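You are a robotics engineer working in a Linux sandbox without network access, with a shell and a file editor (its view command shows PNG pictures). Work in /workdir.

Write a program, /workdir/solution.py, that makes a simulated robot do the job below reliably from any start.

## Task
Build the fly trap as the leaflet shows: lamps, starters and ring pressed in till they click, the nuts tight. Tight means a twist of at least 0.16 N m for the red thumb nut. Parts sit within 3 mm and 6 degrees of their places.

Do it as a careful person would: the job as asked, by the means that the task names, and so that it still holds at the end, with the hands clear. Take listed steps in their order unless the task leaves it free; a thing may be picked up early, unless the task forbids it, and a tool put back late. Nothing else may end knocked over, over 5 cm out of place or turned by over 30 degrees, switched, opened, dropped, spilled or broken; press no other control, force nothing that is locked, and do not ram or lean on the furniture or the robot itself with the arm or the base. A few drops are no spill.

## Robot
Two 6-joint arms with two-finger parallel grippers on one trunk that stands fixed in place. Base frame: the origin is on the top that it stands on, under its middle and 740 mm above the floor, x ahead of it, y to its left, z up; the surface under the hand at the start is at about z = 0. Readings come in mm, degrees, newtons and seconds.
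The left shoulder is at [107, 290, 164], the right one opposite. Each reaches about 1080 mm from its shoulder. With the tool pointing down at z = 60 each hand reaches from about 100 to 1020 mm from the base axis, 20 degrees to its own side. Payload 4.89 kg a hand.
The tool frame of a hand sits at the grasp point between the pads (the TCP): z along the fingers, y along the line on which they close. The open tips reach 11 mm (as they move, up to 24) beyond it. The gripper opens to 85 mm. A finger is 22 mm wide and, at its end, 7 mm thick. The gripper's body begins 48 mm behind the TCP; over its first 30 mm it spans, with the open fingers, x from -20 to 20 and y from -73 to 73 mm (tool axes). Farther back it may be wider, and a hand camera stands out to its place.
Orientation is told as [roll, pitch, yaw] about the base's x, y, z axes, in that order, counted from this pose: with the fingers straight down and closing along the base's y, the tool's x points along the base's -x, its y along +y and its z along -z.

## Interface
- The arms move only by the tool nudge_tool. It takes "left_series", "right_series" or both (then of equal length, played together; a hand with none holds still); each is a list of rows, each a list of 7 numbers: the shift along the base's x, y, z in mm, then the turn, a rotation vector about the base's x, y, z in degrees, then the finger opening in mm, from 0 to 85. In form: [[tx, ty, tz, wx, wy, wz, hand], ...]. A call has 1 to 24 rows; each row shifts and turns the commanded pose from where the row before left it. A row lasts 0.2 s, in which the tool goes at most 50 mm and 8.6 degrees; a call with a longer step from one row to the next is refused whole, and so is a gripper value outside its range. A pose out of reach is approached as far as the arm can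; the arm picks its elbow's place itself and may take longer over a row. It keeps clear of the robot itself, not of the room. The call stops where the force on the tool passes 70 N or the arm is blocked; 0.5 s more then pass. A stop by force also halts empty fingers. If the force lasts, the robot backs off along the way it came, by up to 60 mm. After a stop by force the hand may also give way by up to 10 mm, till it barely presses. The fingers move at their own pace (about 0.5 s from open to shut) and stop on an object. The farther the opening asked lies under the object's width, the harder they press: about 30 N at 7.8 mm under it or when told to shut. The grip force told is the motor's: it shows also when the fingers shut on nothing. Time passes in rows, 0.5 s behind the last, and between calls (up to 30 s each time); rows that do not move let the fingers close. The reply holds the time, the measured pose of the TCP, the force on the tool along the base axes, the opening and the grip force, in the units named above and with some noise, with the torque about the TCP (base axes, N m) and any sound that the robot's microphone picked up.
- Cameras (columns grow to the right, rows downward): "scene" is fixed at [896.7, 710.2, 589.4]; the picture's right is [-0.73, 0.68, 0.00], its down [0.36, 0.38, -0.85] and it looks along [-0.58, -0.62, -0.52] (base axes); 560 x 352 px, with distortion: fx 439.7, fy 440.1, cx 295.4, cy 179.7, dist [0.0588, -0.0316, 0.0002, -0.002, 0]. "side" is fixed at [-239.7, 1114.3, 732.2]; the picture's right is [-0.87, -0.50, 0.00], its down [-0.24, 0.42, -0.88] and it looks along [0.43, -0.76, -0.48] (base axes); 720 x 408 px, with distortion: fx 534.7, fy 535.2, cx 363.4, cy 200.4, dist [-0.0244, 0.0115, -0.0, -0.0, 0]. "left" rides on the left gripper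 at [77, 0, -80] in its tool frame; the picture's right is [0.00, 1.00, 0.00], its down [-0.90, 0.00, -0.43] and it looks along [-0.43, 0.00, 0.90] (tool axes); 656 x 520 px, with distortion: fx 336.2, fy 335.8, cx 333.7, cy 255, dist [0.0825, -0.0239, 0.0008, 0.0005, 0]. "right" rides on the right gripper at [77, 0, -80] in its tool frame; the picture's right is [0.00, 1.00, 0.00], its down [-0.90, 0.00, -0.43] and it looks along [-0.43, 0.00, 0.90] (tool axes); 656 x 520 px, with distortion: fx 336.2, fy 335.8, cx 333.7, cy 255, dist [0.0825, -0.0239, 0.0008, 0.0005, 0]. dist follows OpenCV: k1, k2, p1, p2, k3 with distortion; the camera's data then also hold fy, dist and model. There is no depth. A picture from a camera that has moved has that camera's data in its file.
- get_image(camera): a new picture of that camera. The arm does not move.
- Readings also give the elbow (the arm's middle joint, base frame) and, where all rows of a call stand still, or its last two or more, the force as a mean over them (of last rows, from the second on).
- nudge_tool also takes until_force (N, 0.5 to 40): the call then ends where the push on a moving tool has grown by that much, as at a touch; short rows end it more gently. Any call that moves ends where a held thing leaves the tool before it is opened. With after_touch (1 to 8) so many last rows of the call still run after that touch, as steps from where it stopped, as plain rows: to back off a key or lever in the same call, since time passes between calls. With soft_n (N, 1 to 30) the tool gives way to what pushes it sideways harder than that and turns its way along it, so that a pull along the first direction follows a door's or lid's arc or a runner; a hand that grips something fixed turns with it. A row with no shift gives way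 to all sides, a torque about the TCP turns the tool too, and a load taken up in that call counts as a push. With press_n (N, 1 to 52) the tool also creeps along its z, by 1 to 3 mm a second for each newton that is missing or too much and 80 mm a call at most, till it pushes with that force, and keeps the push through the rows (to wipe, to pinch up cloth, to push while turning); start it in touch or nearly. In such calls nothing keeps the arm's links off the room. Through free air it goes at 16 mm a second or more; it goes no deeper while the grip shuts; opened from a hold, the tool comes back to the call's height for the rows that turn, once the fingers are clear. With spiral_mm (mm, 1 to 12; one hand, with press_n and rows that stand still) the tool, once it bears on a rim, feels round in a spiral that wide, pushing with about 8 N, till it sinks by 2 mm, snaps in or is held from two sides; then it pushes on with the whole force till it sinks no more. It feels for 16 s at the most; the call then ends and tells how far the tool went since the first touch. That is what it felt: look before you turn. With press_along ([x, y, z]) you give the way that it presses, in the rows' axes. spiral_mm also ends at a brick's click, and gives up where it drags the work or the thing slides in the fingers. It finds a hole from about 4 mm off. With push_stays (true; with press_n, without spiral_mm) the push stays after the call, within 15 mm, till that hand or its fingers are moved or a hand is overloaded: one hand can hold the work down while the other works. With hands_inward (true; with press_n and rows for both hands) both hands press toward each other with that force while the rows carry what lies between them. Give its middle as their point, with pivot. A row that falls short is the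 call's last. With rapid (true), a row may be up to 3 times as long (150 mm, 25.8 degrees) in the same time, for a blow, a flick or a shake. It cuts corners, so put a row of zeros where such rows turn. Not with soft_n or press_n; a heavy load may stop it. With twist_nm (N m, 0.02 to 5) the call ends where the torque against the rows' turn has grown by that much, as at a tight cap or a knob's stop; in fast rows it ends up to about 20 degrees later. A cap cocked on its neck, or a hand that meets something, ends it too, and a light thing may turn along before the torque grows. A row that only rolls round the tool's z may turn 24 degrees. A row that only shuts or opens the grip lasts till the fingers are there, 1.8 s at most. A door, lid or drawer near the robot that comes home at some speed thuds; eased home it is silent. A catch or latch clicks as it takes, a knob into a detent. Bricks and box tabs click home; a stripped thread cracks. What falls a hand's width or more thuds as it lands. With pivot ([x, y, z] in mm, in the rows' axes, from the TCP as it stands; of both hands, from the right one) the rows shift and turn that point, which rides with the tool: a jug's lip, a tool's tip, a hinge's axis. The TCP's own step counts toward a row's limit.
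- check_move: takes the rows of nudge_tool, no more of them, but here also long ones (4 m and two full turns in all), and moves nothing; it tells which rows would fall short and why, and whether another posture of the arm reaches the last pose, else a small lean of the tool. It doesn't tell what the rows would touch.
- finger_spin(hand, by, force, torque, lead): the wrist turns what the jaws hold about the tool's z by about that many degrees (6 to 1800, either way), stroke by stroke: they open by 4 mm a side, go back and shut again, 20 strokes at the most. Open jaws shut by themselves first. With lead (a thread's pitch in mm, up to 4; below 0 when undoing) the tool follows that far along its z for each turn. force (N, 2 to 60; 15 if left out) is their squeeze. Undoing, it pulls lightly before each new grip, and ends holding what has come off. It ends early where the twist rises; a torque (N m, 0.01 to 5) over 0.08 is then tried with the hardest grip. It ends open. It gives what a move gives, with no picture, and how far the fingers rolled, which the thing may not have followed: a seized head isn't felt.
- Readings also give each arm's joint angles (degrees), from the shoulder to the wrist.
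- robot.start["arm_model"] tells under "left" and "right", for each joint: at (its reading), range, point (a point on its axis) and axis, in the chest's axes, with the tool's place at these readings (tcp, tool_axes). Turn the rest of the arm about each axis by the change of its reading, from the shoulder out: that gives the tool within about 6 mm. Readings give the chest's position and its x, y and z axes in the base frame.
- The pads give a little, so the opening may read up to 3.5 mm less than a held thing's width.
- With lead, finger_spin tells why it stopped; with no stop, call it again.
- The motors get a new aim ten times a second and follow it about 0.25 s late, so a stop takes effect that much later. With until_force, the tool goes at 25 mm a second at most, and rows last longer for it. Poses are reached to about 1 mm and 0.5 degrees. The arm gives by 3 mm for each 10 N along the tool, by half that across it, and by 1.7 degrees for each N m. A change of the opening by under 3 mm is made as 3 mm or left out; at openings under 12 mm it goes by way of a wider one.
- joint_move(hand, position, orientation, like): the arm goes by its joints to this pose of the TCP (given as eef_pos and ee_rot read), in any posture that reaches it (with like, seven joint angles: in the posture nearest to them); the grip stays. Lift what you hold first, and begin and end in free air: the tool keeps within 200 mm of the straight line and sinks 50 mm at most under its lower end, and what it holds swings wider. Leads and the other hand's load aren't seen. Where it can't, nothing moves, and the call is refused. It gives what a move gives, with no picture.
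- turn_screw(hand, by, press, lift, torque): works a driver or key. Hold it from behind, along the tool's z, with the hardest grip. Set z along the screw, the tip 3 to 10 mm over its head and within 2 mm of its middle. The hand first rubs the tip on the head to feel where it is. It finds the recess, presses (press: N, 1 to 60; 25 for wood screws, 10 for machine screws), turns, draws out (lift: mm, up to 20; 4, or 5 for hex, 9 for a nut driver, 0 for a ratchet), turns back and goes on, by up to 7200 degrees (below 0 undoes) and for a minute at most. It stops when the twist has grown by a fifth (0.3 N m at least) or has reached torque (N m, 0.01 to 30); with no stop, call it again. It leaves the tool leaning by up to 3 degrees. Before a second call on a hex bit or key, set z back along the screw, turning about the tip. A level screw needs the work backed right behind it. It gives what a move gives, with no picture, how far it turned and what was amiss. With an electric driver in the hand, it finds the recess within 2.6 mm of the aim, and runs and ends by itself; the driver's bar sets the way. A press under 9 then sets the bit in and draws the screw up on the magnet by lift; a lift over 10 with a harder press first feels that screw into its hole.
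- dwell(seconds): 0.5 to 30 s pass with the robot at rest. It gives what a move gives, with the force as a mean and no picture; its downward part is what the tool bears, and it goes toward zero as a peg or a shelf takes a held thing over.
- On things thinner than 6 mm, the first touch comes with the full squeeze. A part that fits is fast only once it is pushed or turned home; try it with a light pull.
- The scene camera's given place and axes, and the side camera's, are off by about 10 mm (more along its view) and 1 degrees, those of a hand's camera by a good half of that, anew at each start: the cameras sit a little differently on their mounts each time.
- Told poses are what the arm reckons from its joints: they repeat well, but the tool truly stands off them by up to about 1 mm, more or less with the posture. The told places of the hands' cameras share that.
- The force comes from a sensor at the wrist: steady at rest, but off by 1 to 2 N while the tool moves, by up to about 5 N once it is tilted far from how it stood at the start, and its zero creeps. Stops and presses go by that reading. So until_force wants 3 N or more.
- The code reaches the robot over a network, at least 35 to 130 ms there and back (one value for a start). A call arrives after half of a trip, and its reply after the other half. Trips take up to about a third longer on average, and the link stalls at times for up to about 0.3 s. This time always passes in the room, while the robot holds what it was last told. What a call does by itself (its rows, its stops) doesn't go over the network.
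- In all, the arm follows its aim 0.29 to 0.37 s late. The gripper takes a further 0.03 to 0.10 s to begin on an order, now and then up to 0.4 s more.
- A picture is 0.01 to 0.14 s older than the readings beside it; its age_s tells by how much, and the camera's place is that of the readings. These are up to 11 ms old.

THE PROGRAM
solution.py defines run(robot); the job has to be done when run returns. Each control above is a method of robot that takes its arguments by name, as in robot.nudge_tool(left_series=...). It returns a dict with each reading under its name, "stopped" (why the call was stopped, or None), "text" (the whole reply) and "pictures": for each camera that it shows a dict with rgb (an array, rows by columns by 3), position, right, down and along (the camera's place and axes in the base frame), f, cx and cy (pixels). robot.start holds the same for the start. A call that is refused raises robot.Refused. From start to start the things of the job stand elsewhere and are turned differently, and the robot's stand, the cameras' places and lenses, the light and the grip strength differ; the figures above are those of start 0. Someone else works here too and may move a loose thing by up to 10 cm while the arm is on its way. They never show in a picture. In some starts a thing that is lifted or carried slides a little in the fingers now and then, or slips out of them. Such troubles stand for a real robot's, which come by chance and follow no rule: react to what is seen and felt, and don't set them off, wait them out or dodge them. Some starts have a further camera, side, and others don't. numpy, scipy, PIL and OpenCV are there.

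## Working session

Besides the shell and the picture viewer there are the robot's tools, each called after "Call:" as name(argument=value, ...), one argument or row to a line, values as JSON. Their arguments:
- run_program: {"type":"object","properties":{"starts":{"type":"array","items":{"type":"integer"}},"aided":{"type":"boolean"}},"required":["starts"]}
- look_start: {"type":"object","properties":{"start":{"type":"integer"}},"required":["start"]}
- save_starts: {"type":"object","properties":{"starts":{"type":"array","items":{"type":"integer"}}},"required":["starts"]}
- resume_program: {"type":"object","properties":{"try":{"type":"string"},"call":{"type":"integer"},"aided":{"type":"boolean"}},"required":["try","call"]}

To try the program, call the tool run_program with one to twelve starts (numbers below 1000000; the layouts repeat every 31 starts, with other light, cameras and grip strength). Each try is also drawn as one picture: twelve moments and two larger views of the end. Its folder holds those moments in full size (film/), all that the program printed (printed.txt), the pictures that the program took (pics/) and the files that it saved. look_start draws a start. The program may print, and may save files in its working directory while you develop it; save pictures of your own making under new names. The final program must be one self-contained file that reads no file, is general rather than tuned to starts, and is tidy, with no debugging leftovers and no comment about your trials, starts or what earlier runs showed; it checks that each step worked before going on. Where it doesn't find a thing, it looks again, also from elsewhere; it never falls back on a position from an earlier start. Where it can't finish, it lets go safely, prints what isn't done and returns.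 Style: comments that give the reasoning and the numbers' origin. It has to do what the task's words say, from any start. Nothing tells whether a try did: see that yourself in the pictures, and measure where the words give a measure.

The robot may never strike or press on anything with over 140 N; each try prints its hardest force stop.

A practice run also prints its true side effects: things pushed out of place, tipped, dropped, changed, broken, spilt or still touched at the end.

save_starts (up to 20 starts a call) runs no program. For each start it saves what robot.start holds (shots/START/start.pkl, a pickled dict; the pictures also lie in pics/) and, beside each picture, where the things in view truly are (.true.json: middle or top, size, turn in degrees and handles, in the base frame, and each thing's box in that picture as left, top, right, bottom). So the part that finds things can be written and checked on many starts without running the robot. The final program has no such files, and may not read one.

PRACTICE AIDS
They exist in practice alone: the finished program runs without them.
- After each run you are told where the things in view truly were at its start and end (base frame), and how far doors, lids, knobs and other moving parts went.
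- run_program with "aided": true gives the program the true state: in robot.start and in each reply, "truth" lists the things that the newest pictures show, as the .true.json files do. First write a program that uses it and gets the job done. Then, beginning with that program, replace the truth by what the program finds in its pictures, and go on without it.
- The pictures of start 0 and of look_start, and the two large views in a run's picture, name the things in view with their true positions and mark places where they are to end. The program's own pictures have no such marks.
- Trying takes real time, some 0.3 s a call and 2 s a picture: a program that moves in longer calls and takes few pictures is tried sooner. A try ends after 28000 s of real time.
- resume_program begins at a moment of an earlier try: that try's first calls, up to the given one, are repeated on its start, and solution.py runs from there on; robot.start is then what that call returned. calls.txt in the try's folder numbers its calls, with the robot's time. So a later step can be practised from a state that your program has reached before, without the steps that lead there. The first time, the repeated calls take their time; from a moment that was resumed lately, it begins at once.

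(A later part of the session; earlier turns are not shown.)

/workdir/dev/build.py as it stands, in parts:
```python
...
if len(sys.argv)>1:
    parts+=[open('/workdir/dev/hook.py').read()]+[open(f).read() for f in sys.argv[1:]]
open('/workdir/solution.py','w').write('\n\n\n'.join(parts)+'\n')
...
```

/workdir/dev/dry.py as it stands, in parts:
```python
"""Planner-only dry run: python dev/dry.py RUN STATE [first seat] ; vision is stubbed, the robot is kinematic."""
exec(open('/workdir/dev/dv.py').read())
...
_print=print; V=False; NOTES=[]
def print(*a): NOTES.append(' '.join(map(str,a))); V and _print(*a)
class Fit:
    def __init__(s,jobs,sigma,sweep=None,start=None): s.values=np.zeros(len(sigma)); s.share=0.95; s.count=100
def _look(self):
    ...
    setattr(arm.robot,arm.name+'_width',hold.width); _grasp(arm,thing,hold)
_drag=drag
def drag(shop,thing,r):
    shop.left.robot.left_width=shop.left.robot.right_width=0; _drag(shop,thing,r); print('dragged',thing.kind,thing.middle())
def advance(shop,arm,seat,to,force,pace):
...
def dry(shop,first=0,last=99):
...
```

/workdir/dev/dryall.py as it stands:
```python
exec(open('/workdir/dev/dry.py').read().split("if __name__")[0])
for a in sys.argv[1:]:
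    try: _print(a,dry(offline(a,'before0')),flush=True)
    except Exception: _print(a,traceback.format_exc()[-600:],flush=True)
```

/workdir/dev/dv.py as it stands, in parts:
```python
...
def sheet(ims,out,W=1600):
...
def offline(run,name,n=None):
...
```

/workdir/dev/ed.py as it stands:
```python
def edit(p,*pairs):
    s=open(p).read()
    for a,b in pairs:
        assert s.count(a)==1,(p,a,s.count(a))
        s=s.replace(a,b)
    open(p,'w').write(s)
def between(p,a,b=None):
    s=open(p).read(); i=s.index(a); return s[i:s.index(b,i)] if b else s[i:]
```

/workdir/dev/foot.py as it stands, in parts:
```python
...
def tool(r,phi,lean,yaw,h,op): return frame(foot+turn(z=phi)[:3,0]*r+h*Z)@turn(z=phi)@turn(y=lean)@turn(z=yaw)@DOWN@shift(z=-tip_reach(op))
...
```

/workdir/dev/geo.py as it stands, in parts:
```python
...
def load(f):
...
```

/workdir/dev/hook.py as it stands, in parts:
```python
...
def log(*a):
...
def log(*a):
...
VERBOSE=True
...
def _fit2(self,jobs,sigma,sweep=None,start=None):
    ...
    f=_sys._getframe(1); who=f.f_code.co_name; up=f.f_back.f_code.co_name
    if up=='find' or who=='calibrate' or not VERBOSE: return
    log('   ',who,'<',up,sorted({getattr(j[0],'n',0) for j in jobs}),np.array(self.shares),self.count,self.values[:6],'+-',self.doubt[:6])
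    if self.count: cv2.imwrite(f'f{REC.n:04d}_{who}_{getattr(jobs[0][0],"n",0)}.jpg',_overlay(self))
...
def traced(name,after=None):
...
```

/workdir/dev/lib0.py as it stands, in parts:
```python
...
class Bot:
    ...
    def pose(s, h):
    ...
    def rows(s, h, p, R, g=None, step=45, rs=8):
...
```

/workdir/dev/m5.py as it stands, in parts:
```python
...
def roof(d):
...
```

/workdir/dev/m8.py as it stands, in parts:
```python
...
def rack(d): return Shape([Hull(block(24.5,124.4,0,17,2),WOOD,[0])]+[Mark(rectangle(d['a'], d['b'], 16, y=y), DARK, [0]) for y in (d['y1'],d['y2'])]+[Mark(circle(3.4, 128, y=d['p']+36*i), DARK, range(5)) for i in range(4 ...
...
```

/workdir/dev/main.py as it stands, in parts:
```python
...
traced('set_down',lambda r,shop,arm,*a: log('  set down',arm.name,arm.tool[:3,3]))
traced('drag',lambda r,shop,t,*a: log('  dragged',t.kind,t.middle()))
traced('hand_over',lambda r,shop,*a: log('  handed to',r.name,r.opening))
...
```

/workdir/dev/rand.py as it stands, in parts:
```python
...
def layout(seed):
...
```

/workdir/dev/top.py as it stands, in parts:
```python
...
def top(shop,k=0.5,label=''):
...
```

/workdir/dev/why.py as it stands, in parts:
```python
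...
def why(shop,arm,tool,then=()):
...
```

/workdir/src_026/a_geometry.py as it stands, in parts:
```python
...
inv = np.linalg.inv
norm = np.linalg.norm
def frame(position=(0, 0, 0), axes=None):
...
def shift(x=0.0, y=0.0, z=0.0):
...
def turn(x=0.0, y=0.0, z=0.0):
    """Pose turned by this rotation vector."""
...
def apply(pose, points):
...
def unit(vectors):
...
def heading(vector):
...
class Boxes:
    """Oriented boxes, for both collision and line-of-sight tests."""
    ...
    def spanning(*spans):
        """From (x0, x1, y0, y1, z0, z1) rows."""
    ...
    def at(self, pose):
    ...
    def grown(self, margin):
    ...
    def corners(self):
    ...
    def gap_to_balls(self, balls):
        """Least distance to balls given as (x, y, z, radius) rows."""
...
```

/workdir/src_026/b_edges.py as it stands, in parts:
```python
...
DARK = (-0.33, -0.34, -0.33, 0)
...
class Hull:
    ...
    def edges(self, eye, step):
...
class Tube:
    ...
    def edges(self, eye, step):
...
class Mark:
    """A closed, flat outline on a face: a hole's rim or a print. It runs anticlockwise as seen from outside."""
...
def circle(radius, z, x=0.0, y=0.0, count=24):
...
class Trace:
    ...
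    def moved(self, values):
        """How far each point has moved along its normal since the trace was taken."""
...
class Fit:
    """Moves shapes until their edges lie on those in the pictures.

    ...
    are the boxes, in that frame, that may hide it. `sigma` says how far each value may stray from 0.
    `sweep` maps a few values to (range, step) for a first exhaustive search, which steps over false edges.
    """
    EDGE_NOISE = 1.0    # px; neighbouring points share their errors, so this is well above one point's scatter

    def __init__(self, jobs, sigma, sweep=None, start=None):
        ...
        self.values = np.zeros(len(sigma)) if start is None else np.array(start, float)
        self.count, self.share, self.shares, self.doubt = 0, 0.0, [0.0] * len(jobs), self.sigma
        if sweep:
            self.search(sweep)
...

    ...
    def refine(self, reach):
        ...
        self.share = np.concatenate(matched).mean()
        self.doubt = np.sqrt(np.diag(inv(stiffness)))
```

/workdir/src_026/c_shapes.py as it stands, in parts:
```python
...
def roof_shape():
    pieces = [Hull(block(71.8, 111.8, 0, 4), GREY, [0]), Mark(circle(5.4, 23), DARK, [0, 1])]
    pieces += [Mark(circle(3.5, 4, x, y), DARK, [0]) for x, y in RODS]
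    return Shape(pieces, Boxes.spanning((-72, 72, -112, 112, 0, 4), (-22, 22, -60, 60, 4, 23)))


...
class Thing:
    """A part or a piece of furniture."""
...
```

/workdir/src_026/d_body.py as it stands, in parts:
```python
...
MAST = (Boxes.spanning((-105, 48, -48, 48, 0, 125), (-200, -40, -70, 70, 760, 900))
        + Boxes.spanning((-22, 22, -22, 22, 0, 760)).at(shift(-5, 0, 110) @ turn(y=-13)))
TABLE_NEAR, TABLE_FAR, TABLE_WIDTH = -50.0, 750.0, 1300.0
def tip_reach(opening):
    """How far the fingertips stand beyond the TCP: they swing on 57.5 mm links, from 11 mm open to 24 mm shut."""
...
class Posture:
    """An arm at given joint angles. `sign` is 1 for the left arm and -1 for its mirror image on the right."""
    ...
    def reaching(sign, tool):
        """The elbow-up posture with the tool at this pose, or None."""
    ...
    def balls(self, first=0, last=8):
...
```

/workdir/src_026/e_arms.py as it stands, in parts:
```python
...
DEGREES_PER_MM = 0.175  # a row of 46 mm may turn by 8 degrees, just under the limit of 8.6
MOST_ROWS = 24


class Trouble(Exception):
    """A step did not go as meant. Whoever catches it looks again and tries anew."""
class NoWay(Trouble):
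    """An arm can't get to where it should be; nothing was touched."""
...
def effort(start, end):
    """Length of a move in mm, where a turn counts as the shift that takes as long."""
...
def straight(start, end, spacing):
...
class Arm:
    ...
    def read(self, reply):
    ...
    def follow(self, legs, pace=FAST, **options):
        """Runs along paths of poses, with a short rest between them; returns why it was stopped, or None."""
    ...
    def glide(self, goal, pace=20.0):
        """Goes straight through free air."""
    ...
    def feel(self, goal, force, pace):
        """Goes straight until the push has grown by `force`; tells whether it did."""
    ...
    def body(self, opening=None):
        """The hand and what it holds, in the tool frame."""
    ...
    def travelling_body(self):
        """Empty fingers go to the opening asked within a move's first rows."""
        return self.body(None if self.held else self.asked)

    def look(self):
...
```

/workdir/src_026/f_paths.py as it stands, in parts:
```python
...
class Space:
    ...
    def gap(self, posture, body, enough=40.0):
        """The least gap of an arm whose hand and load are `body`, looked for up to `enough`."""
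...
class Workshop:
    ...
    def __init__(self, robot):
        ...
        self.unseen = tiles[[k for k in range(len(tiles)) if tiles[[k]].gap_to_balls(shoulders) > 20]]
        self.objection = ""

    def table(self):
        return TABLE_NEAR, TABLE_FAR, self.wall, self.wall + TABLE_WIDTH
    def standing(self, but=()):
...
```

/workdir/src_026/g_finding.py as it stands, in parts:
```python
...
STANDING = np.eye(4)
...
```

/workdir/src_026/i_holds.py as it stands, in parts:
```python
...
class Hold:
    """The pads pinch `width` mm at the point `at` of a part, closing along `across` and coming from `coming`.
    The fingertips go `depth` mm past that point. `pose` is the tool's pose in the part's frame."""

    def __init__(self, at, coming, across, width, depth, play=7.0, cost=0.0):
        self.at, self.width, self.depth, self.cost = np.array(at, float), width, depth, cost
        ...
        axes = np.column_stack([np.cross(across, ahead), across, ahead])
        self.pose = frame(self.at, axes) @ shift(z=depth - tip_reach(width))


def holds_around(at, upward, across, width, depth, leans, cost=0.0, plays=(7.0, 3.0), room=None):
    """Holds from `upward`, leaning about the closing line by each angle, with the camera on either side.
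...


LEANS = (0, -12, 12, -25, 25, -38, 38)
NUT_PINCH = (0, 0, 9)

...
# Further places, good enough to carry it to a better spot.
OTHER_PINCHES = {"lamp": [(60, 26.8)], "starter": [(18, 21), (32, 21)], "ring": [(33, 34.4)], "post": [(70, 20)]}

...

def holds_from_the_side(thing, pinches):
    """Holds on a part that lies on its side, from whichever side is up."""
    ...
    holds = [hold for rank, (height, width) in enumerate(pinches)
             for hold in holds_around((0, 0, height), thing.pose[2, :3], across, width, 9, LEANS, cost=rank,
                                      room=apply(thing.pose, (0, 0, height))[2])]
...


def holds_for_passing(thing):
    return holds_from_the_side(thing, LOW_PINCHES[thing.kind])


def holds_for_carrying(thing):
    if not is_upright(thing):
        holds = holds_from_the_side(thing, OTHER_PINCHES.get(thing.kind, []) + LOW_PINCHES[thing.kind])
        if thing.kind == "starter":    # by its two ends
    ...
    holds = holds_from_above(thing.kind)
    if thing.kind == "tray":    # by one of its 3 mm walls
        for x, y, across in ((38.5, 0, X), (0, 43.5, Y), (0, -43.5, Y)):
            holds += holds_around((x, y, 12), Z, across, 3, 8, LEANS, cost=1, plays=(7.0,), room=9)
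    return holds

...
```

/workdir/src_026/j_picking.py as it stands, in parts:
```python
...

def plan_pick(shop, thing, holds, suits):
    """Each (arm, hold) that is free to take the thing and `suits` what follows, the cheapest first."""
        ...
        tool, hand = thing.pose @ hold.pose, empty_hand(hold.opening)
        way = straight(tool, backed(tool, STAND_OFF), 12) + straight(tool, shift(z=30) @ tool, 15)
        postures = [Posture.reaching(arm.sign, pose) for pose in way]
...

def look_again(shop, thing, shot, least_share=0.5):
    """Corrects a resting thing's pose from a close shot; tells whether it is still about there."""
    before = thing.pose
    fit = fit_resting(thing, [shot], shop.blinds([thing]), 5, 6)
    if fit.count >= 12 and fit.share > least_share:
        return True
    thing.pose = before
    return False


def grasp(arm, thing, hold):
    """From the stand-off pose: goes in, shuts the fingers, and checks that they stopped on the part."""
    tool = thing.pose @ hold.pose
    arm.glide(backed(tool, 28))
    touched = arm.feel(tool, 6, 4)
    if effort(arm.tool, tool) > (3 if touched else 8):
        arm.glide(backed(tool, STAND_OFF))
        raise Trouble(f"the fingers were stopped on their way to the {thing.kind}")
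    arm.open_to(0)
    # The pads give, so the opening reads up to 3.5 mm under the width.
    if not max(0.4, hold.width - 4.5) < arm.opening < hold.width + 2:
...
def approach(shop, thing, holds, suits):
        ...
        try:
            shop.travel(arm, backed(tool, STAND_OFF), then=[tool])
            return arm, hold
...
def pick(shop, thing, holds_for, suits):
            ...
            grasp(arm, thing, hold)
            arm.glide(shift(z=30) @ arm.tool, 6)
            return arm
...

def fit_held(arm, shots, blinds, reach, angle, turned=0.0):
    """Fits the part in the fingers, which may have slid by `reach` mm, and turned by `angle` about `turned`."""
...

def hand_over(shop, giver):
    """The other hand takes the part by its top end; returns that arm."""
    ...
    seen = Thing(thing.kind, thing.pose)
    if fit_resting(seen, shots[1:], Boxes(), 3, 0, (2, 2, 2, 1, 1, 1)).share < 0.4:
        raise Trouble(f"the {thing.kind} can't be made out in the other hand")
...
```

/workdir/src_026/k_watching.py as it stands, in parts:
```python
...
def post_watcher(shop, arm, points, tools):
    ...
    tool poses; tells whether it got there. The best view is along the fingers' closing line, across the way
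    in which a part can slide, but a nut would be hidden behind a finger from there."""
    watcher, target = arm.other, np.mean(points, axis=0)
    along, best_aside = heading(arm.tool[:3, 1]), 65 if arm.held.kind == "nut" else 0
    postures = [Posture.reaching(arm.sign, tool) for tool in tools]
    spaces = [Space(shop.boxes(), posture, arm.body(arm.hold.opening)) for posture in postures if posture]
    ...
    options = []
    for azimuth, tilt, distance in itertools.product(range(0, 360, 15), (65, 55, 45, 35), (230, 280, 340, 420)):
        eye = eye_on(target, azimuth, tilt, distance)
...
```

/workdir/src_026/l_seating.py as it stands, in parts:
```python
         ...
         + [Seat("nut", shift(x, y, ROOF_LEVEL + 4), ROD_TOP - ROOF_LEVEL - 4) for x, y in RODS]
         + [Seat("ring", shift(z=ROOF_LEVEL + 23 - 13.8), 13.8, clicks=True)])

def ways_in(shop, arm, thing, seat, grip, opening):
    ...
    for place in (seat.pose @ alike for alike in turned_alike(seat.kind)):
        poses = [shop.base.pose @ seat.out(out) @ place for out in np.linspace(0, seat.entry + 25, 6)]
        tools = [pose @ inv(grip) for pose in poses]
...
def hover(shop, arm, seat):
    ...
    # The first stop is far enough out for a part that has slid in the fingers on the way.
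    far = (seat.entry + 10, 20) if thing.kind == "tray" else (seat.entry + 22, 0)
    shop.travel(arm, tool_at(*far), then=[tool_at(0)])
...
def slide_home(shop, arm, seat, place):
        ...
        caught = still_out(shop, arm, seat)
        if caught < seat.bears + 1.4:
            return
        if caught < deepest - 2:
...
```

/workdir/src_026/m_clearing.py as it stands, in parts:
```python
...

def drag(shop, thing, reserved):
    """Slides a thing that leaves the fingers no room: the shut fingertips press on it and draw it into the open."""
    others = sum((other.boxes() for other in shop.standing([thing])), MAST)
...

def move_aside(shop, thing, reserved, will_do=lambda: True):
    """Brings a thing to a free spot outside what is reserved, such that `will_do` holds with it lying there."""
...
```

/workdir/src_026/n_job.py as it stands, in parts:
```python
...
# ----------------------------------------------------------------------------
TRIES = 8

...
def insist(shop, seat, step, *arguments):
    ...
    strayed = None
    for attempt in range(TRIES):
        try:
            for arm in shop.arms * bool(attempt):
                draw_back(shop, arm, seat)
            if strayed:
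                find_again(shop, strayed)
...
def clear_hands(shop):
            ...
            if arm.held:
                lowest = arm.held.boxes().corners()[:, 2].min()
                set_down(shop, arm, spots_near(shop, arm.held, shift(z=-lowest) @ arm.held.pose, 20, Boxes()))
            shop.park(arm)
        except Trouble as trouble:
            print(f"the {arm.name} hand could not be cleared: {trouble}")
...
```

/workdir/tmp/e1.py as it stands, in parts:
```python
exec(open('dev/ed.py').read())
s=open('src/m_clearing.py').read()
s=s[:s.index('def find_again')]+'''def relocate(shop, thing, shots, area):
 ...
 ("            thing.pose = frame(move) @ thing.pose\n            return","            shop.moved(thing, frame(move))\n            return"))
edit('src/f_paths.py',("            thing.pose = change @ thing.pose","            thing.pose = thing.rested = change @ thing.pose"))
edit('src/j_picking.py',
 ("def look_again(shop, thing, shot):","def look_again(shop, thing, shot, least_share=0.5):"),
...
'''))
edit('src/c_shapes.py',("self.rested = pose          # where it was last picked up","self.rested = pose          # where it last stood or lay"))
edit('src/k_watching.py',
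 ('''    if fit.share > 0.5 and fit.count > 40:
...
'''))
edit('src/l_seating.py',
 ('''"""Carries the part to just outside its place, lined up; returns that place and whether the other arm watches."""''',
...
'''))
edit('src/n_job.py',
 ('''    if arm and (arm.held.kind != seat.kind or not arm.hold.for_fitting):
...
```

```bash
cd /workdir && cat > /tmp/fix.py <<'E'
exec(open('dev/ed.py').read())
# 1. roof boss
edit('src/c_shapes.py',('Mark(circle(5.4, 23), DARK, [0, 1])','Mark(circle(5.4, 24), DARK, [0, 1])'),('(-22, 22, -60, 60, 4, 23)','(-22, 22, -60, 60, 4, 24)'))
edit('src/l_seating.py',('ROOF_LEVEL + 23 - 13.8','ROOF_LEVEL + 24 - 13.8'),
 ("        if caught < seat.bears + 1.4:\n","        # A plug that is half in can only be resting on its catch.\n        if caught < (seat.entry / 2 if seat.clicks else seat.bears + 1.4):\n"),
 ("np.linspace(0, seat.entry + 25, 6)","np.linspace(0, seat.entry + SLIP + 10, 6)"),
 ("far = (seat.entry + 10, 20) if thing.kind == \"tray\" else (seat.entry + 22, 0)","far = (seat.entry + 10, SLIP + 10) if thing.kind == \"tray\" else (seat.entry + SLIP + 10, 0)"))
# evidence
edit('src/b_edges.py',
 ("        self.count, self.share, self.shares, self.doubt = 0, 0.0, [0.0] * len(jobs), self.sigma\n",
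  "        self.count, self.share, self.shares, self.evidence = 0, 0.0, [0.0] * len(jobs), 0.0\n"),
 ("        self.doubt = np.sqrt(np.diag(inv(stiffness)))","        self.evidence = (weights * np.concatenate(matched) - 0.25).sum()"),
 ("which steps over false edges.\n","which steps over false edges.\n    Of the `count` edge points in view, a `share` ends on an edge; `evidence` adds those up, less the others.\n"))
edit('dev/hook.py',("self.values[:6],'+-',self.doubt[:6])","self.values[:6],round(self.evidence))"),
 ("    if up=='find' or who=='calibrate' or not VERBOSE: return\n","    if up in ('find','<genexpr>') or who=='calibrate' or not VERBOSE: return\n"))
edit('src/e_arms.py',("MOST_ROWS = 24\n","MOST_ROWS = 24\nSLIP = 24.0             # mm that a part can slide down the pads and still be held\n"),
 ('''        """Empty fingers go to the opening asked within a move's first rows."""
        return self.body(None if self.held else self.asked)
''','''        """Empty fingers go to the opening asked within a move's first rows. A load may slide down unnoticed."""
        if self.held:
            return self.body() + self.held.shape.boxes.at(shift(z=SLIP - 8) @ self.grip)
        return self.body(self.asked)
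'''))
# 2./3. holds
edit('src/i_holds.py',
 ('''    The fingertips go `depth` mm past that point. `pose` is the tool's pose in the part's frame."""

    def __init__(self, at, coming, across, width, depth, play=7.0, cost=0.0):''',
  '''    The fingertips go `depth` mm past that point, which lies `aside` mm off the pads' middle line.
    `pose` is the tool's pose in the part's frame."""

    def __init__(self, at, coming, across, width, depth, aside, play, cost):'''),
 ("@ shift(z=depth - tip_reach(width))","@ shift(-aside, 0, depth - tip_reach(width))"),
 (between('src/i_holds.py','def holds_around','NUT_PINCH = '),
'''def holds_around(at, upward, across, width, depth, leans, cost=0.0, plays=(7.0, 3.0), room=math.inf):
    """Holds from `upward`, leaning about the closing line by each angle, with the camera on either side.
    Where the table lies `room` mm under the pinch, the tips stay 2 mm above it."""
    holds = []
    for lean, side, play in itertools.product(leans, (1, -1), plays):
        coming = apply(turn(*(lean * np.array(across, float))), upward)
        # A leaning finger dips its corner, 8 mm off its middle, lower than its tip. If the tip then fell short of
        # going 4.5 mm past the pinch, it would squirt the part out; so the pinch moves toward that corner.
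        sine, cosine = abs(math.sin(math.radians(lean))), math.cos(math.radians(lean))
        aside = np.clip((min(depth, 4.5) * cosine + 8 * sine - (room - 2)) / sine, 0, 7) if lean else 0.0
        reach = min(depth, (room - 2 - (8 - aside) * sine) / cosine)
        holds.append(Hold(at, coming, side * np.array(across), width, reach, -side * np.sign(lean) * aside, play,
                          cost + abs(lean) / 12 + (play < plays[0]) * 2.5))
    return holds


LEANS = (0, -12, 12, -25, 25, -38, 38, -50, 50)    # the steep ones reach in under the arms' own shoulders
'''),
 ('def holds_from_the_side(thing, pinches):','def holds_from_the_side(thing, pinches, leans, cost=0):'),
 ('''             for hold in holds_around((0, 0, height), thing.pose[2, :3], across, width, 9, LEANS, cost=rank,''',
  '''             for hold in holds_around((0, 0, height), thing.pose[2, :3], across, width, 9, leans, cost + rank,'''),
 ('''def holds_for_passing(thing):
    return holds_from_the_side(thing, LOW_PINCHES[thing.kind])''','''def holds_for_passing(thing, cost=0):
    return holds_from_the_side(thing, LOW_PINCHES[thing.kind], LEANS[:7], cost)'''),
 ("holds = holds_from_the_side(thing, OTHER_PINCHES.get(thing.kind, []) + LOW_PINCHES[thing.kind])",
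  "holds = holds_from_the_side(thing, OTHER_PINCHES[thing.kind], LEANS) + holds_for_passing(thing, cost=1)"),
 ('''OTHER_PINCHES = {"lamp": [(60, 26.8)], "starter": [(18, 21), (32, 21)], "ring": [(33, 34.4)], "post": [(70, 20)]}''',
  '''OTHER_PINCHES = {"lamp": [(60, 26.8), (18.5, 36), (85, 26.8)], "starter": [(18, 21), (32, 21)], "ring": [(33, 34.4)],
                 "post": [(70, 20)], "nut": [(7.5, 23.5)]}'''),
 ('''    if thing.kind == "tray":    # by one of its 3 mm walls''','''    if thing.kind == "tray":    # by one of its walls, which are 3 to 7 mm thick'''),
 ("holds_around((x, y, 12), Z, across, 3, 8, LEANS, cost=1, plays=(7.0,), room=9)","holds_around((x, y, 12), Z, across, 5.5, 8, LEANS[:7], cost=1, plays=(6.0,), room=9)"))
# picking
edit('src/j_picking.py',
 ('''def plan_pick(''','''def lifted(tool, thing):
    """Straight up out of a rack. Off the table, a leaning hand also draws away from what it leans to avoid."""
    return frame(42 * Z if thing.support else 30 * Z - 18 * tool[:3, 2] * [1, 1, 0]) @ tool


def plan_pick('''),
 ("straight(tool, shift(z=30) @ tool, 15)","straight(tool, lifted(tool, thing), 15)"),
 ("shop.travel(arm, backed(tool, STAND_OFF), then=[tool])","shop.travel(arm, backed(tool, STAND_OFF), then=[tool, lifted(tool, thing)])"),
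 ("arm.glide(shift(z=30) @ arm.tool, 6)","arm.glide(lifted(arm.tool, thing), 6)"),
 (between('src/j_picking.py','def look_again','def grasp'),
'''def look_again(shop, thing, shot, least_share=0.5):
    """Corrects a resting thing's pose from a close shot; tells whether it is still about there.
    A panel seen edge on could be anywhere along its slot, so a part in a rack is placed by the rack."""
    anchor = thing.support or thing
    seen, before = Thing(anchor.kind, anchor.pose), thing.pose
    fit = fit_resting(seen, [shot], shop.blinds([anchor]).grown(-0.3), 5, 6)
    if thing.support and fit.count >= 12:
        if fit.share < 0.4:
            return False
        shop.moved(anchor, seen.pose @ inv(anchor.pose))
    if thing.support:
        seen = Thing(thing.kind, thing.pose)
        fit = fit_resting(seen, [shot], shop.blinds([thing]), 2, 1, (1.5, 1.5, 0.4, 0.15, 0.15, 1.5))
    if fit.count >= 12 and fit.share > least_share:
        thing.pose = seen.pose
        return True
    return False


'''.replace("seen, before = Thing(anchor.kind, anchor.pose), thing.pose","seen = Thing(anchor.kind, anchor.pose)")),
 (between('src/j_picking.py','def fit_held','def hand_over'),
'''def fit_held(arm, shots, blinds, reach, slip=(0, 0, 0)):
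    """Fits the part in the fingers within `reach` mm and degrees, after a slip sideways, outward and round."""
    grip = squared(arm.grip, arm.hold)
    pinch = apply(grip, arm.hold.at)
    grip = moved_about(pinch, (0, 0, 0, 0, slip[2], 0)) @ shift(slip[0], 0, slip[1]) @ grip
    jobs = [(shot, arm.held.shape, lambda v, seen=inv(shot.eye) @ arm.tool: seen @ moved_about(pinch, v) @ grip,
             (shot.robot.grown(1.0) + blinds).at(inv(shot.eye))) for shot in shots]
    fit = Fit(jobs, (reach / 2, 0.2, reach / 2, 0.05, reach / 3, 0.15),
              {0: (reach, reach / 8), 2: (reach, reach / 8), 4: (reach, reach / 6)})
    fit.grip = moved_about(pinch, fit.values) @ grip
    return fit


SLIPS = (list(itertools.product([0], (0, 9, 18, 27), (0, -12, 12))) + list(itertools.product([0], (0, 9), (-24, 24)))
         + [(sideways, 0, 0) for sideways in (-20, -10, 10, 20)])


def measure_grip(shop, arm, shots):
    """Finds how the part sits in the fingers now. Long edges match even after a slide along them, so slips are
    tried too, and believed where they fit clearly better. One that spoils the plans made so far is a trouble."""
    blinds = shop.blinds([arm.held])
    fit = fit_held(arm, shots, blinds, 4)
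    if fit.share < 0.85:
        slipped = max((fit_held(arm, shots, blinds, 6.5, slip) for slip in SLIPS), key=lambda other: other.evidence)
        fit = slipped if slipped.evidence > fit.evidence + 4 + 0.07 * fit.count else fit
    if fit.share < 0.35:
        raise Trouble(f"the {arm.held.kind} does not sit in the hand as it should")
    slid = effort(arm.grip @ frame(arm.hold.at), fit.grip @ frame(arm.hold.at))
    arm.grip, arm.held.pose = fit.grip, arm.tool @ fit.grip
    if slid > 30:
        raise Trouble(f"the {arm.held.kind} has turned in the fingers")


'''),
 ("Boxes(), 3, 0, (2, 2, 2, 1, 1, 1)).share < 0.4:","Boxes(), 3, 0, (2, 2, 2, 1, 1, 1)).share < 0.3:"))
edit('src/k_watching.py',
 ('''    in which a part can slide, but a nut would be hidden behind a finger from there."""''',
  '''    in which a part can slide, but a nut would be hidden behind a finger from there. The black ring only shows
    from high up, against the roof. After a setback, another side gets its turn."""'''),
 ('''    along, best_aside = heading(arm.tool[:3, 1]), 65 if arm.held.kind == "nut" else 0
''','''    along = heading(arm.tool[:3, 1])
    best_aside = (65 if arm.held.kind == "nut" else 0) + (0, 0, 30, 50)[shop.setbacks % 4]
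    tilts = (45, 35) if arm.held.kind == "ring" else (65, 55, 45, 35)
'''),
 ("range(0, 360, 15), (65, 55, 45, 35), (230","range(0, 360, 15), tilts, (230"))
edit('src/f_paths.py',('''        self.objection = ""

    def table''','''        self.objection = ""     # the robot's, to the last move that was checked
        self.setbacks = 0       # in the present step

    def table'''))
edit('src/m_clearing.py',(between('src/m_clearing.py','def drag','def move_aside'),
'''def push_out(shop, thing, reserved):
    """Slides a thing that leaves the fingers no room into the open, with the back of the shut fingers."""
    others = sum((other.boxes() for other in shop.standing([thing])), MAST)
    others += Boxes.spanning((-900, 1500, -1200, shop.wall, 0, 1500))
    columns = np.vstack([arm.posture.balls(0, 1) for arm in shop.arms])
    middle, hand = thing.middle(), empty_hand(0)

    def room(move):
        boxes = thing.boxes().at(frame(move))
        return min(boxes.gap(others, 60), boxes.gap_to_balls(columns) / 2)

    moves = [turn(z=angle)[:3, 0] * length for angle in range(0, 360, 15) for length in (40, 80, 120)]
    moves = [move for move in moves if TABLE_NEAR + 90 < middle[0] + move[0] < TABLE_FAR - 60
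             and middle[1] + move[1] < shop.wall + TABLE_WIDTH - 80
             and min(room(part * move) for part in (0.25, 0.5, 0.75)) > min(room(0 * move), 3) - 0.5]
    moves.sort(key=lambda move: norm(move) / 8 - min(room(move), 2 * thing.boxes().at(frame(move)).gap(reserved)))
    for move, arm in itertools.product(moves, sorted(shop.arms, key=lambda arm: -arm.sign * middle[1])):
        space, along = shop.space(arm, [thing], other_gives_way=True, top=-5.0), unit(move)
        # The fingers come down 4 mm behind the thing; each is 14 mm thick, and 7 at its tip.
        behind = middle + along * (((thing.boxes().corners() - middle) @ along).min() - 18)
        for hold in holds_around(behind, Z, along, 0, 9, LEANS, plays=[0], room=min(behind[2], 7)):
            start = shift(z=min(0, 7 - behind[2])) @ hold.pose
            end = frame(move + 8 * along) @ start
            way = [backed(start, STAND_OFF), start, frame(move / 2) @ start, end, backed(end, STAND_OFF)]
            if all(space.gap(Posture.reaching(arm.sign, pose), hand, 4) > 2 for pose in way[1:] + way[:1]):
                arm.asked = 0.0
                try:
                    shop.travel(arm, way[0], then=way[1:])
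                except NoWay:
                    break
                arm.glide(backed(start, 28))
                if not arm.feel(start, 6, 4):
                    arm.feel(end, 8, 4)
                    shop.moved(thing, frame(move))
                arm.glide(frame(-5 * along) @ backed(arm.tool, STAND_OFF), 10)
                return
    raise NoWay(f"the {thing.kind} can't be got out from where it lies")


'''),("        drag(shop, thing, reserved)\n","        push_out(shop, thing, reserved)\n"))
edit('src/n_job.py',("TRIES = 8","TRIES = 12"),
 ('''    for attempt in range(TRIES):
        try:
            for arm in shop.arms * bool(attempt):
                draw_back(shop, arm, seat)
''','''    for shop.setbacks in range(TRIES + 1):
        try:
            for arm in shop.arms * bool(shop.setbacks):
                draw_back(shop, arm, seat)
            if shop.setbacks == TRIES:
                break
'''),
 ('''                lowest = arm.held.boxes().corners()[:, 2].min()
                set_down(shop, arm, spots_near(shop, arm.held, shift(z=-lowest) @ arm.held.pose, 20, Boxes()))
''','''                lowest = arm.held.boxes().corners()[:, 2].min()
                spots = spots_near(shop, arm.held, shift(z=-lowest) @ arm.held.pose, 20, Boxes())
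                set_down(shop, arm, itertools.chain([arm.held.rested], itertools.islice(spots, 0, 400, 10)))
'''))
edit('dev/main.py',("traced('drag',lambda r,shop,t,*a: log('  dragged',t.kind,t.middle()))","traced('push_out',lambda r,shop,t,*a: log('  pushed',t.kind,t.middle()))"))
edit('dev/dry.py',('''_drag=drag
def drag(shop,thing,r):
    shop.left.robot.left_width=shop.left.robot.right_width=0; _drag(shop,thing,r); print('dragged',thing.kind,thing.middle())''','''_drag=push_out
def push_out(shop,thing,r):
    m=thing.middle(); shop.left.robot.left_width=shop.left.robot.right_width=0; _drag(shop,thing,r); print('pushed',thing.kind,m.round(),thing.middle().round())'''),("s.count=100","s.count=100; s.evidence=50"))
E
python /tmp/fix.py && cat > /tmp/t.py <<'E'
exec(open('/workdir/dev/dv.py').read())
for h in holds_around((0,0,5.8),Z,Y,34,9,LEANS,plays=(7,),room=5.8):
    tip=tip_reach(34); P=apply(h.pose,[(8,0,tip),(-8,0,tip)]); print(h.pose[:3,2],apply(inv(h.pose),h.at)-[0,0,tip],P[:,2])
E
python /tmp/t.py; grep -n "doubt" src/*.py
```

```text
[ 0.  0. -1.] [ 0.   0.  -3.8] [2. 2.]
[ 0.  0. -1.] [ 0.   0.  -3.8] [2. 2.]
[ 0.21  0.   -0.98] [ 7.    0.   -3.67] [2.   5.33]
[ 0.21  0.   -0.98] [-7.    0.   -3.67] [5.33 2.  ]
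[-0.21  0.   -0.98] [-7.    0.   -3.67] [5.33 2.  ]
[-0.21  0.   -0.98] [ 7.    0.   -3.67] [2.   5.33]
[ 0.42  0.   -0.91] [ 7.    0.   -3.73] [2.   8.76]
[ 0.42  0.   -0.91] [-7.    0.   -3.73] [8.76 2.  ]
[-0.42  0.   -0.91] [-7.    0.   -3.73] [8.76 2.  ]
[-0.42  0.   -0.91] [ 7.    0.   -3.73] [2.   8.76]
[ 0.62  0.   -0.79] [ 7.    0.   -4.04] [ 2.   11.85]
[ 0.62  0.   -0.79] [-7.    0.   -4.04] [11.85  2.  ]
[-0.62  0.   -0.79] [-7.    0.   -4.04] [11.85  2.  ]
[-0.62  0.   -0.79] [ 7.    0.   -4.04] [ 2.   11.85]
[ 0.77  0.   -0.64] [ 6.82  0.   -4.5 ] [ 2.   14.26]
[ 0.77  0.   -0.64] [-6.82  0.   -4.5 ] [14.26  2.  ]
[-0.77  0.   -0.64] [-6.82  0.   -4.5 ] [14.26  2.  ]
[-0.77  0.   -0.64] [ 6.82  0.   -4.5 ] [ 2.   14.26]
src/l_seating.py:166:    """How far out of its place the part stands, now that the hand has left it. In doubt, other sides are tried."""
```

```bash
cd /workdir && cat > /tmp/fix.py <<'E'
exec(open('dev/ed.py').read())
edit('src/j_picking.py',(between('src/j_picking.py','def look_again','def grasp'),
'''def look_again(shop, thing, shot, least_share=0.5):
    """Corrects a resting thing's pose from a close shot; tells whether it is still about there.
    A panel seen edge on could be anywhere along its slot, so a part in a rack is first placed by the rack."""
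    searches, rack = [(5, 6)], thing.support
    if rack:
        seen = Thing(rack.kind, rack.pose)
        fit = fit_resting(seen, [shot], shop.blinds([rack]).grown(-0.5), 5, 3)
        if fit.count >= 25 and fit.share < 0.4:
            return False
        shop.moved(rack, seen.pose @ inv(rack.pose) if fit.count >= 25 else STANDING)
        searches.insert(0, (2, 1, (1.5, 1.5, 0.4, 0.15, 0.15, 1.5)))
    for search in searches:
        seen = Thing(thing.kind, thing.pose)
        fit = fit_resting(seen, [shot], shop.blinds([thing]), *search)
        if fit.count >= 12 and fit.share > least_share:
            thing.pose = seen.pose
            return True
    return False


'''))
E
python /tmp/fix.py; export OMP_NUM_THREADS=1 OPENBLAS_NUM_THREADS=1
python dev/dryall.py 026_start{2,11,3,7,1,5} > tmp/d1.txt 2>&1 & python dev/dryall.py 026_start{4,8,6,9,10,13} > tmp/d2.txt 2>&1; wait; cat tmp/d1.txt tmp/d2.txt | cut -c1-400
```

```text
026_start2 (True, 15, 536, ['moved ring from [225. 565.] to [225. 565.]', 'ring: the ring had to be moved first'])
026_start11 (True, 15, 596, ['moved lamp from [244.  78.] to [244.  78.]'])
026_start3 (True, 17, 584, ['moved lamp from [167.  78.] to [167.  78.]', 'moved tray from [ 111. -206.] to [ 111. -206.]', 'tray: the tray had to be moved first'])
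026_start7 (True, 17, 597, ['moved starter from [141. 215.] to [141. 215.]', 'starter: the starter had to be moved first'])
026_start1 (True, 14, 548, ['moved starter from [124. 197.] to [124. 197.]', 'starter: the starter had to be moved first'])
026_start5 (True, 20, 594, ['moved starter from [239. -38.] to [239. -38.]', 'moved ring from [142. 175.] to [142. 175.]', 'ring: the ring had to be moved first'])
026_start4 (True, 17, 565, ['moved ring from [256. 562.] to [256. 562.]', 'ring: the ring had to be moved first'])
026_start8 (False, 21, 92, ['moved lamp from [185. 245.] to [185. 245.]', "lamp: the lamp can't be got out from where it lies", "lamp: the lamp can't be got out from where it lies", "lamp: the lamp can't be got out from where it lies", "lamp: the lamp can't be got out from where it lies", "lamp: the lamp can't be got out from where it lies", "lamp: the lamp can't be got out from where it lies", "l
026_start6 (True, 15, 581, [])
026_start9 (True, 20, 584, ['moved lamp from [ 105. -151.] to [ 105. -151.]', 'moved tray from [651. -51.] to [651. -51.]', 'tray: the tray had to be moved first'])
026_start10 (True, 17, 596, ['moved starter from [ 247. -164.] to [ 247. -164.]', 'moved nut from [ 174. -204.] to [ 174. -204.]', 'moved tray from [ 293. -441.] to [ 293. -441.]', 'tray: the tray had to be moved first', 'moved starter from [591. 167.] to [591. 167.]', 'starter: the starter had to be moved first'])
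026_start13 (True, 28, 635, ['moved lamp from [534.  16.] to [534.  16.]', 'moved tray from [ 108. -204.] to [ 108. -204.]', 'tray: the tray had to be moved first', 'moved starter from [563. 180.] to [563. 180.]', 'starter: the starter had to be moved first'])
```

```bash
cd /workdir && cat > /tmp/t.py <<'E'
exec(open('/workdir/dev/dry.py').read().split("if __name__")[0])
exec(open('/workdir/dev/why.py').read())
exec(open('/workdir/dev/top.py').read().split("if __name__")[0].split('\n',2)[2])
V=True; TRIES=1
shop=offline('026_start8','before0')
a=top(shop); dry(shop); sheet([a,top(shop)],'/workdir/tmp/top.png',1420)
E
python /tmp/t.py | cut -c1-260 | head -30
```

```text
moved lamp from [185. 245.] to [185. 245.]
0 tray 1.7
1 lamp 1.5
lamp: the lamp can't be got out from where it lies
STOP 2 the lamp did not go in within 1 tries
```

View /workdir/tmp/top.png

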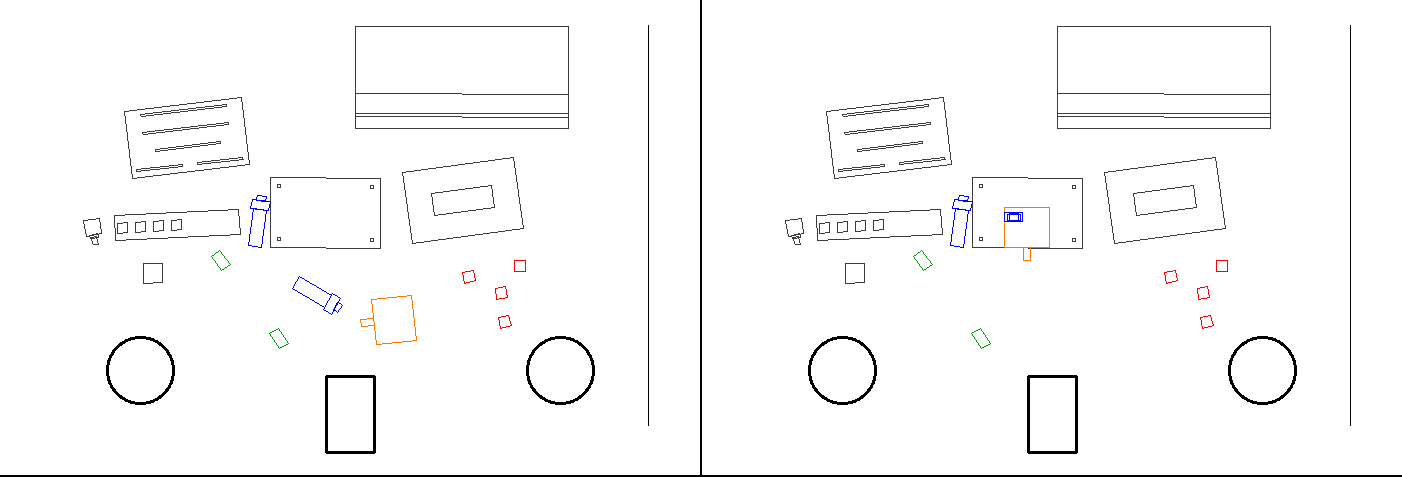

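```bash
cd /workdir && grep -v "fit_\|STATE\|stop on\|heard" runs/026_start8/log.txt | sed -n '/SEAT 2 /,/SEAT 3/p' | cut -c1-200; cat > /tmp/t.py <<'E'
exec(open('/workdir/dev/dv.py').read())
shop=offline('026_start8','before2'); thing=loose(shop,'lamp')[0]
others = sum((other.boxes() for other in shop.standing([thing])), MAST)
print(thing.middle(),thing.boxes().gap(others),[(o.kind,round(thing.boxes().gap(o.boxes()),1)) for o in shop.standing([thing]) if thing.boxes().gap(o.boxes())<30])
for a in range(0,360,15):
    m=turn(z=a)[:3,0]*80
    g=[thing.boxes().at(frame(m*p)).gap(others,60) for p in (.25,.5,.75,1)]
    if min(g)>-3: print(a,np.round(g))
# smallest gaps in all layouts
for r in sorted(glob.glob('/workdir/runs/026*')):
    shop=offline(r.split('/')[-1],'before0'); out=[]
    for t in shop.things:
        if t.kind in ('lamp','starter','nut','ring','tray'):
            g=[(round(t.boxes().gap(o.boxes())),o.kind) for o in shop.things if o is not t]
            if min(g)[0]<15: out.append((t.kind,*min(g)))
    print(r[-7:],out)
E
python /tmp/t.py
```

```text
[185 252s c19] SEAT 2 lamp build_in real 375
[191 270s c21]   dragged lamp [271.81 207.82   8.32]
[195 275s c21]   found lamp [275.94 205.92   8.32] [-1.    0.   -0.05]
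[195 275s c21] build_in:2222 / take:2192
[195 275s c21] PRINT lamp: the lamp had to be moved first
[205 290s c22]   picked right 27.3 cost 1.0 F [ 1.1  0.3 -0.7]
[218 307s c22]   handed to left 11.6
[223 320s c23]   hover left watched True [ -8.1  -26.19  67.34   0.04   0.18   0.14]
[242 341s c25]   seat out 0.7
[242 341s c25] SEAT 3 starter build_in real 527
[358.75 184.53   8.32] 0.8495900485776815 [('base', np.float64(0.8)), ('post board', np.float64(18.7))]
0 [1. 1. 3. 5.]
165 [ 6. 11.  7.  7.]
180 [1. 1. 1. 1.]
_start1 []
start10 []
start11 []
start13 []
_start2 []
_start3 []
_start4 []
_start5 []
_start6 []
_start7 [('ring', 2, 'base')]
_start8 [('lamp', 1, 'base')]
_start9 [('lamp', 14, 'lamp'), ('lamp', 6, 'base')]
```

```bash
cd /workdir && cat > /tmp/t.py <<'E'
exec(open('/workdir/dev/dv.py').read())
shop=offline('026_start8','before2'); thing=loose(shop,'lamp')[0]; middle=thing.middle(); hand=empty_hand(0)
for a in (165,180):
  move=turn(z=a)[:3,0]*80
  for arm in shop.arms:
    space, along = shop.space(arm, [thing], other_gives_way=True, top=-5.0), unit(move)
    behind = middle + along * (((thing.boxes().corners() - middle) @ along).min() - 18)
    for hold in holds_around(behind, Z, along, 0, 9, LEANS[:7], plays=[0], room=min(behind[2], 7)):
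        start = shift(z=min(0, 7 - behind[2])) @ hold.pose
        end = frame(move + 8 * along) @ start
        way = [backed(start, STAND_OFF), start, frame(move / 2) @ start, end, backed(end, STAND_OFF)]
        g=[space.gap(Posture.reaching(arm.sign, pose), hand, 9) for pose in way]
        if min(g)>-12: print(a,arm.name,behind.round(),start[:3,2],np.round(g),[(o.kind,np.argmin([hand[[k]].at(start).gap(o.boxes()) for k in range(len(hand))])) for o in shop.standing([thing]) if hand.at(start).gap(o.boxes())<3])
E
python /tmp/t.py
```

```text
180 left [429. 185.   8.] [-0.   -0.21 -0.98] [ 5. -7.  6. -3.  5.] [('base', np.int64(8)), ('narrow grille', np.int64(6))]
180 right [429. 185.   8.] [-0.   -0.21 -0.98] [ 5. -7.  6. -3.  5.] [('base', np.int64(8)), ('narrow grille', np.int64(6))]
```

```bash
cd /workdir && cat > /tmp/fix.py <<'E'
exec(open('dev/ed.py').read())
edit('src/m_clearing.py',(between('src/m_clearing.py','def push_out','def move_aside'),
'''def ways_out(shop, thing, reserved):
    """Straight shifts along the table that bring a thing into the open, best first."""
    others = sum((other.boxes() for other in shop.standing([thing])), MAST)
    others += Boxes.spanning((-900, 1500, -1200, shop.wall, 0, 1500))
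    columns, middle = np.vstack([arm.posture.balls(0, 1) for arm in shop.arms]), thing.middle()

    def room(move):
        boxes = thing.boxes().at(frame(move))
        return min(boxes.gap(others, 60), boxes.gap_to_balls(columns) / 2)

    moves = [turn(z=angle)[:3, 0] * length for angle in range(0, 360, 15) for length in (40, 80, 120)]
    moves = [move for move in moves if TABLE_NEAR + 90 < middle[0] + move[0] < TABLE_FAR - 60
             and middle[1] + move[1] < shop.wall + TABLE_WIDTH - 80
             and min(room(part * move) for part in (0.25, 0.5, 0.75, 1)) > min(room(0 * move), 3) - 0.5]
    return sorted(moves, key=lambda move: norm(move) / 8
                  - min(room(move), 2 * thing.boxes().at(frame(move)).gap(reserved)))


def behind(thing, along):
    """Tool poses with the shut fingers, which are 14 mm thick, low on the table and 4 mm behind the thing."""
    middle = thing.middle() * [1, 1, 0] + 7 * Z
    spot = middle + along * (((thing.boxes().corners() - middle) @ along).min() - 18)
    return [hold.pose for hold in holds_around(spot, Z, along, 0, 9, LEANS, plays=[0], room=7)]


def on_top(thing, along):
    """Tool poses with the shut fingertips on the thing."""
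    spot = np.r_[thing.middle()[:2], thing.boxes().corners()[:, 2].max()]
    return [hold.pose for lean, angle in itertools.product(LEANS[:5], (0, 90, 45, -45))
            for hold in holds_around(spot, Z, apply(turn(z=angle), along), 0, 0, [lean], plays=[0])]


def slide_out(shop, thing, reserved):
    """Slides a thing that leaves the fingers no room into the open. They push it from behind, or where they don't
    fit there, press on it and draw it along."""
    spaces = {arm: shop.space(arm, [thing], other_gives_way=True, top=-5.0) for arm in shop.arms}
    arms = sorted(shop.arms, key=lambda arm: -arm.sign * thing.middle()[1])
    for contacts, move, arm in itertools.product((behind, on_top), ways_out(shop, thing, reserved), arms):
        for start in contacts(thing, unit(move)):
            end = frame(move + 8 * unit(move)) @ start
            way = [start, frame(move / 2) @ start, end, backed(end, STAND_OFF), backed(start, STAND_OFF)]
            if all(spaces[arm].gap(Posture.reaching(arm.sign, pose), empty_hand(0), 4) > 2 for pose in way):
                arm.asked = 0.0
                try:
                    shop.travel(arm, way[-1], then=way[:-1])
                except NoWay:
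                    break
                arm.glide(backed(start, 20))
                if contacts is on_top:
                    arm.feel(shift(z=-8) @ start, 4, 1.5)
                    arm.follow([[arm.aim, frame(move) @ arm.aim]], 4, press_n=5, press_along=[0, 0, -1])
                elif not arm.feel(start, 6, 4):
                    arm.feel(end, 8, 4)
                shop.moved(thing, frame((arm.tool - start)[:3, 3] * [1, 1, 0]))
                arm.glide(frame(-5 * unit(move)) @ backed(arm.tool, STAND_OFF), 10)
                return
    raise NoWay(f"the {thing.kind} can't be got out from where it lies")


'''),("        push_out(shop, thing, reserved)\n","        slide_out(shop, thing, reserved)\n"))
for f in ('dev/main.py','dev/dry.py'): s=open(f).read().replace('push_out','slide_out'); open(f,'w').write(s)
E
python /tmp/fix.py; export OMP_NUM_THREADS=1 OPENBLAS_NUM_THREADS=1
python dev/dryall.py 026_start8 | cut -c1-400; timeout 520 python dev/rand.py 0 20 > tmp/r1.txt 2>&1 & timeout 520 python dev/rand.py 20 40 > tmp/r2.txt 2>&1; wait; cat tmp/r1.txt tmp/r2.txt | cut -c1-330
```

```text
026_start8 (True, 17, 598, ['moved lamp from [185. 245.] to [185. 245.]', 'pushed lamp [359. 185.   8.] [320. 195.   8.]', 'lamp: the lamp had to be moved first', 'moved lamp from [204. 148.] to [204. 148.]', 'lamp: the lamp had to be moved first'])
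0 (True, 19, 607) [] 2
1 (False, 30, 628) ['STOP 18 the nut did not go in within 12 tries'] 12
2 (True, 19, 636) [] 3
3 (False, 37, 22) ["lamp: the lamp can't be got out from where it lies", "lamp: the lamp can't be got out from where it lies", "lamp: the lamp can't be got out from where it lies", "lamp: the lamp can't be got out from where it lies", "lamp: the lamp can't be got out from where it lies", "lamp: the lamp can't be got out from whe
4 (True, 25, 681) [] 4
5 (True, 34, 613) [] 2
6 (True, 15, 527) [] 0
7 (True, 18, 598) [] 0
8 (True, 13, 539) [] 0
9 (False, 19, 87) ['pushed lamp [411. 244.   8.] [421. 283.   8.]', 'pushed lamp [421. 283.   8.] [421. 331.   8.]', "lamp: the lamp can't be got out from where it lies", "lamp: the lamp can't be got out from where it lies", "lamp: the lamp can't be got out from where it lies", "lamp: the lamp can't be got out from where it lies
10 (True, 18, 602) [] 2
11 (False, 48, 522) ['pushed nut [ 134. -565.    8.] [ 122. -612.    8.]', "nut: the nut can't be got out from where it lies", "nut: the nut can't be got out from where it lies", "nut: the nut can't be got out from where it lies", "nut: the nut can't be got out from where it lies", "nut: the nut can't be got out from where it li
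12 (True, 17, 580) [] 1
13 (True, 26, 623) [] 2
14 (True, 24, 615) ['pushed starter [159. 349.  11.] [ 56. 289.  11.]', 'pushed ring [228. 248.   7.] [228. 200.   7.]', 'pushed ring [228. 200.   7.] [228. 112.   7.]', 'pushed ring [228. 112.   7.] [228. 160.   7.]'] 5
15 (True, 12, 536) [] 0
16 (True, 15, 608) [] 1
17 (True, 14, 587) [] 0
18 (True, 20, 658) [] 2
19 (True, 14, 576) [] 1
20 (True, 21, 632) [] 3
21 (False, 39, 542) ["nut: the nut can't be got out from where it lies", "nut: the nut can't be got out from where it lies", "nut: the nut can't be got out from where it lies", "nut: the nut can't be got out from where it lies", "nut: the nut can't be got out from where it lies", "nut: the nut can't be got out from where it lies
22 (True, 16, 578) [] 2
23 (True, 18, 571) ['pushed lamp [187. 453.   8.] [221. 419.   8.]'] 1
24 (False, 45, 582) ["nut: the nut can't be got out from where it lies", "nut: the nut can't be got out from where it lies", "nut: the nut can't be got out from where it lies", "nut: the nut can't be got out from where it lies", "nut: the nut can't be got out from where it lies", "nut: the nut can't be got out from where it lies
25 (False, 103, 560) ['pushed starter [277. 133.  11.] [161. 164.  11.]', "nut: the nut can't be got out from where it lies", "nut: the nut can't be got out from where it lies", "nut: the nut can't be got out from where it lies", "nut: the nut can't be got out from where it lies", "nut: the nut can't be got out from where it lie
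26 (False, 39, 523) ["nut: the nut can't be got out from where it lies", "nut: the nut can't be got out from where it lies", "nut: the nut can't be got out from where it lies", "nut: the nut can't be got out from where it lies", "nut: the nut can't be got out from where it lies", "nut: the nut can't be got out from where it lies
27 (True, 30, 603) [] 1
28 (True, 19, 609) [] 1
29 (False, 43, 568) ["nut: the nut can't be got out from where it lies", "nut: the nut can't be got out from where it lies", "nut: the nut can't be got out from where it lies", "nut: the nut can't be got out from where it lies", "nut: the nut can't be got out from where it lies", "nut: the nut can't be got out from where it lies
30 (False, 28, 650) ['STOP 18 the nut did not go in within 12 tries'] 12
31 (True, 26, 593) [] 2
32 (True, 13, 557) [] 0
33 (True, 15, 574) [] 1
34 (True, 19, 599) [] 0
```

```bash
cd /workdir && cat > dev/randpic.py <<'E'
exec(open('/workdir/dev/rand.py').read().split("if __name__")[0])
exec(open('/workdir/dev/top.py').read().split("if __name__")[0].split('\n',2)[2])
TRIES=4; ims=[]
for seed in map(int,sys.argv[2:]):
    shop=layout(seed); r=dry(shop); _print(seed,r[:3],r[3][-7:],[(t.kind,t.middle()[:2].round()) for t in loose(shop) if t.kind in('nut',)],round(shop.wall),flush=True); ims.append(top(shop,0.33,str(seed)))
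pickle.dump(ims,open(sys.argv[1],'wb'))
E
export OMP_NUM_THREADS=1 OPENBLAS_NUM_THREADS=1
python dev/randpic.py tmp/p1.pkl 1 3 9 11 21 > tmp/r1.txt & python dev/randpic.py tmp/p2.pkl 24 25 26 29 30 > tmp/r2.txt; wait; cat tmp/r1.txt tmp/r2.txt | sed "s/the nut can't be got out from where it lies/X/g; s/array//g" | cut -c1-520; python - <<'E'
exec(open('/workdir/dev/dv.py').read())
sheet(pickle.load(open('tmp/p1.pkl','rb'))+pickle.load(open('tmp/p2.pkl','rb')),'tmp/top.png',1420)
E
```

```text
Traceback (most recent call last):
Traceback (most recent call last):
  File "/workdir/dev/randpic.py", line 1, in <module>
    exec(open('/workdir/dev/rand.py').read().split("if __name__")[0])
    ~~~~^^^^^^^^^^^^^^^^^^^^^^^^^^^^^^^^^^^^^^^^^^^^^^^^^^^^^^^^^^^^^
  File "<string>", line 2
    exec(open('/workdir/dev/dry.py').read().split("
                                                  ^
SyntaxError: unterminated string literal (detected at line 2)
  File "/workdir/dev/randpic.py", line 1, in <module>
    exec(open('/workdir/dev/rand.py').read().split("if __name__")[0])
    ~~~~^^^^^^^^^^^^^^^^^^^^^^^^^^^^^^^^^^^^^^^^^^^^^^^^^^^^^^^^^^^^^
  File "<string>", line 2
    exec(open('/workdir/dev/dry.py').read().split("
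                                                  ^
SyntaxError: unterminated string literal (detected at line 2)
Traceback (most recent call last):
  File "<stdin>", line 2, in <module>
FileNotFoundError: [Errno 2] No such file or directory: 'tmp/p1.pkl'
```

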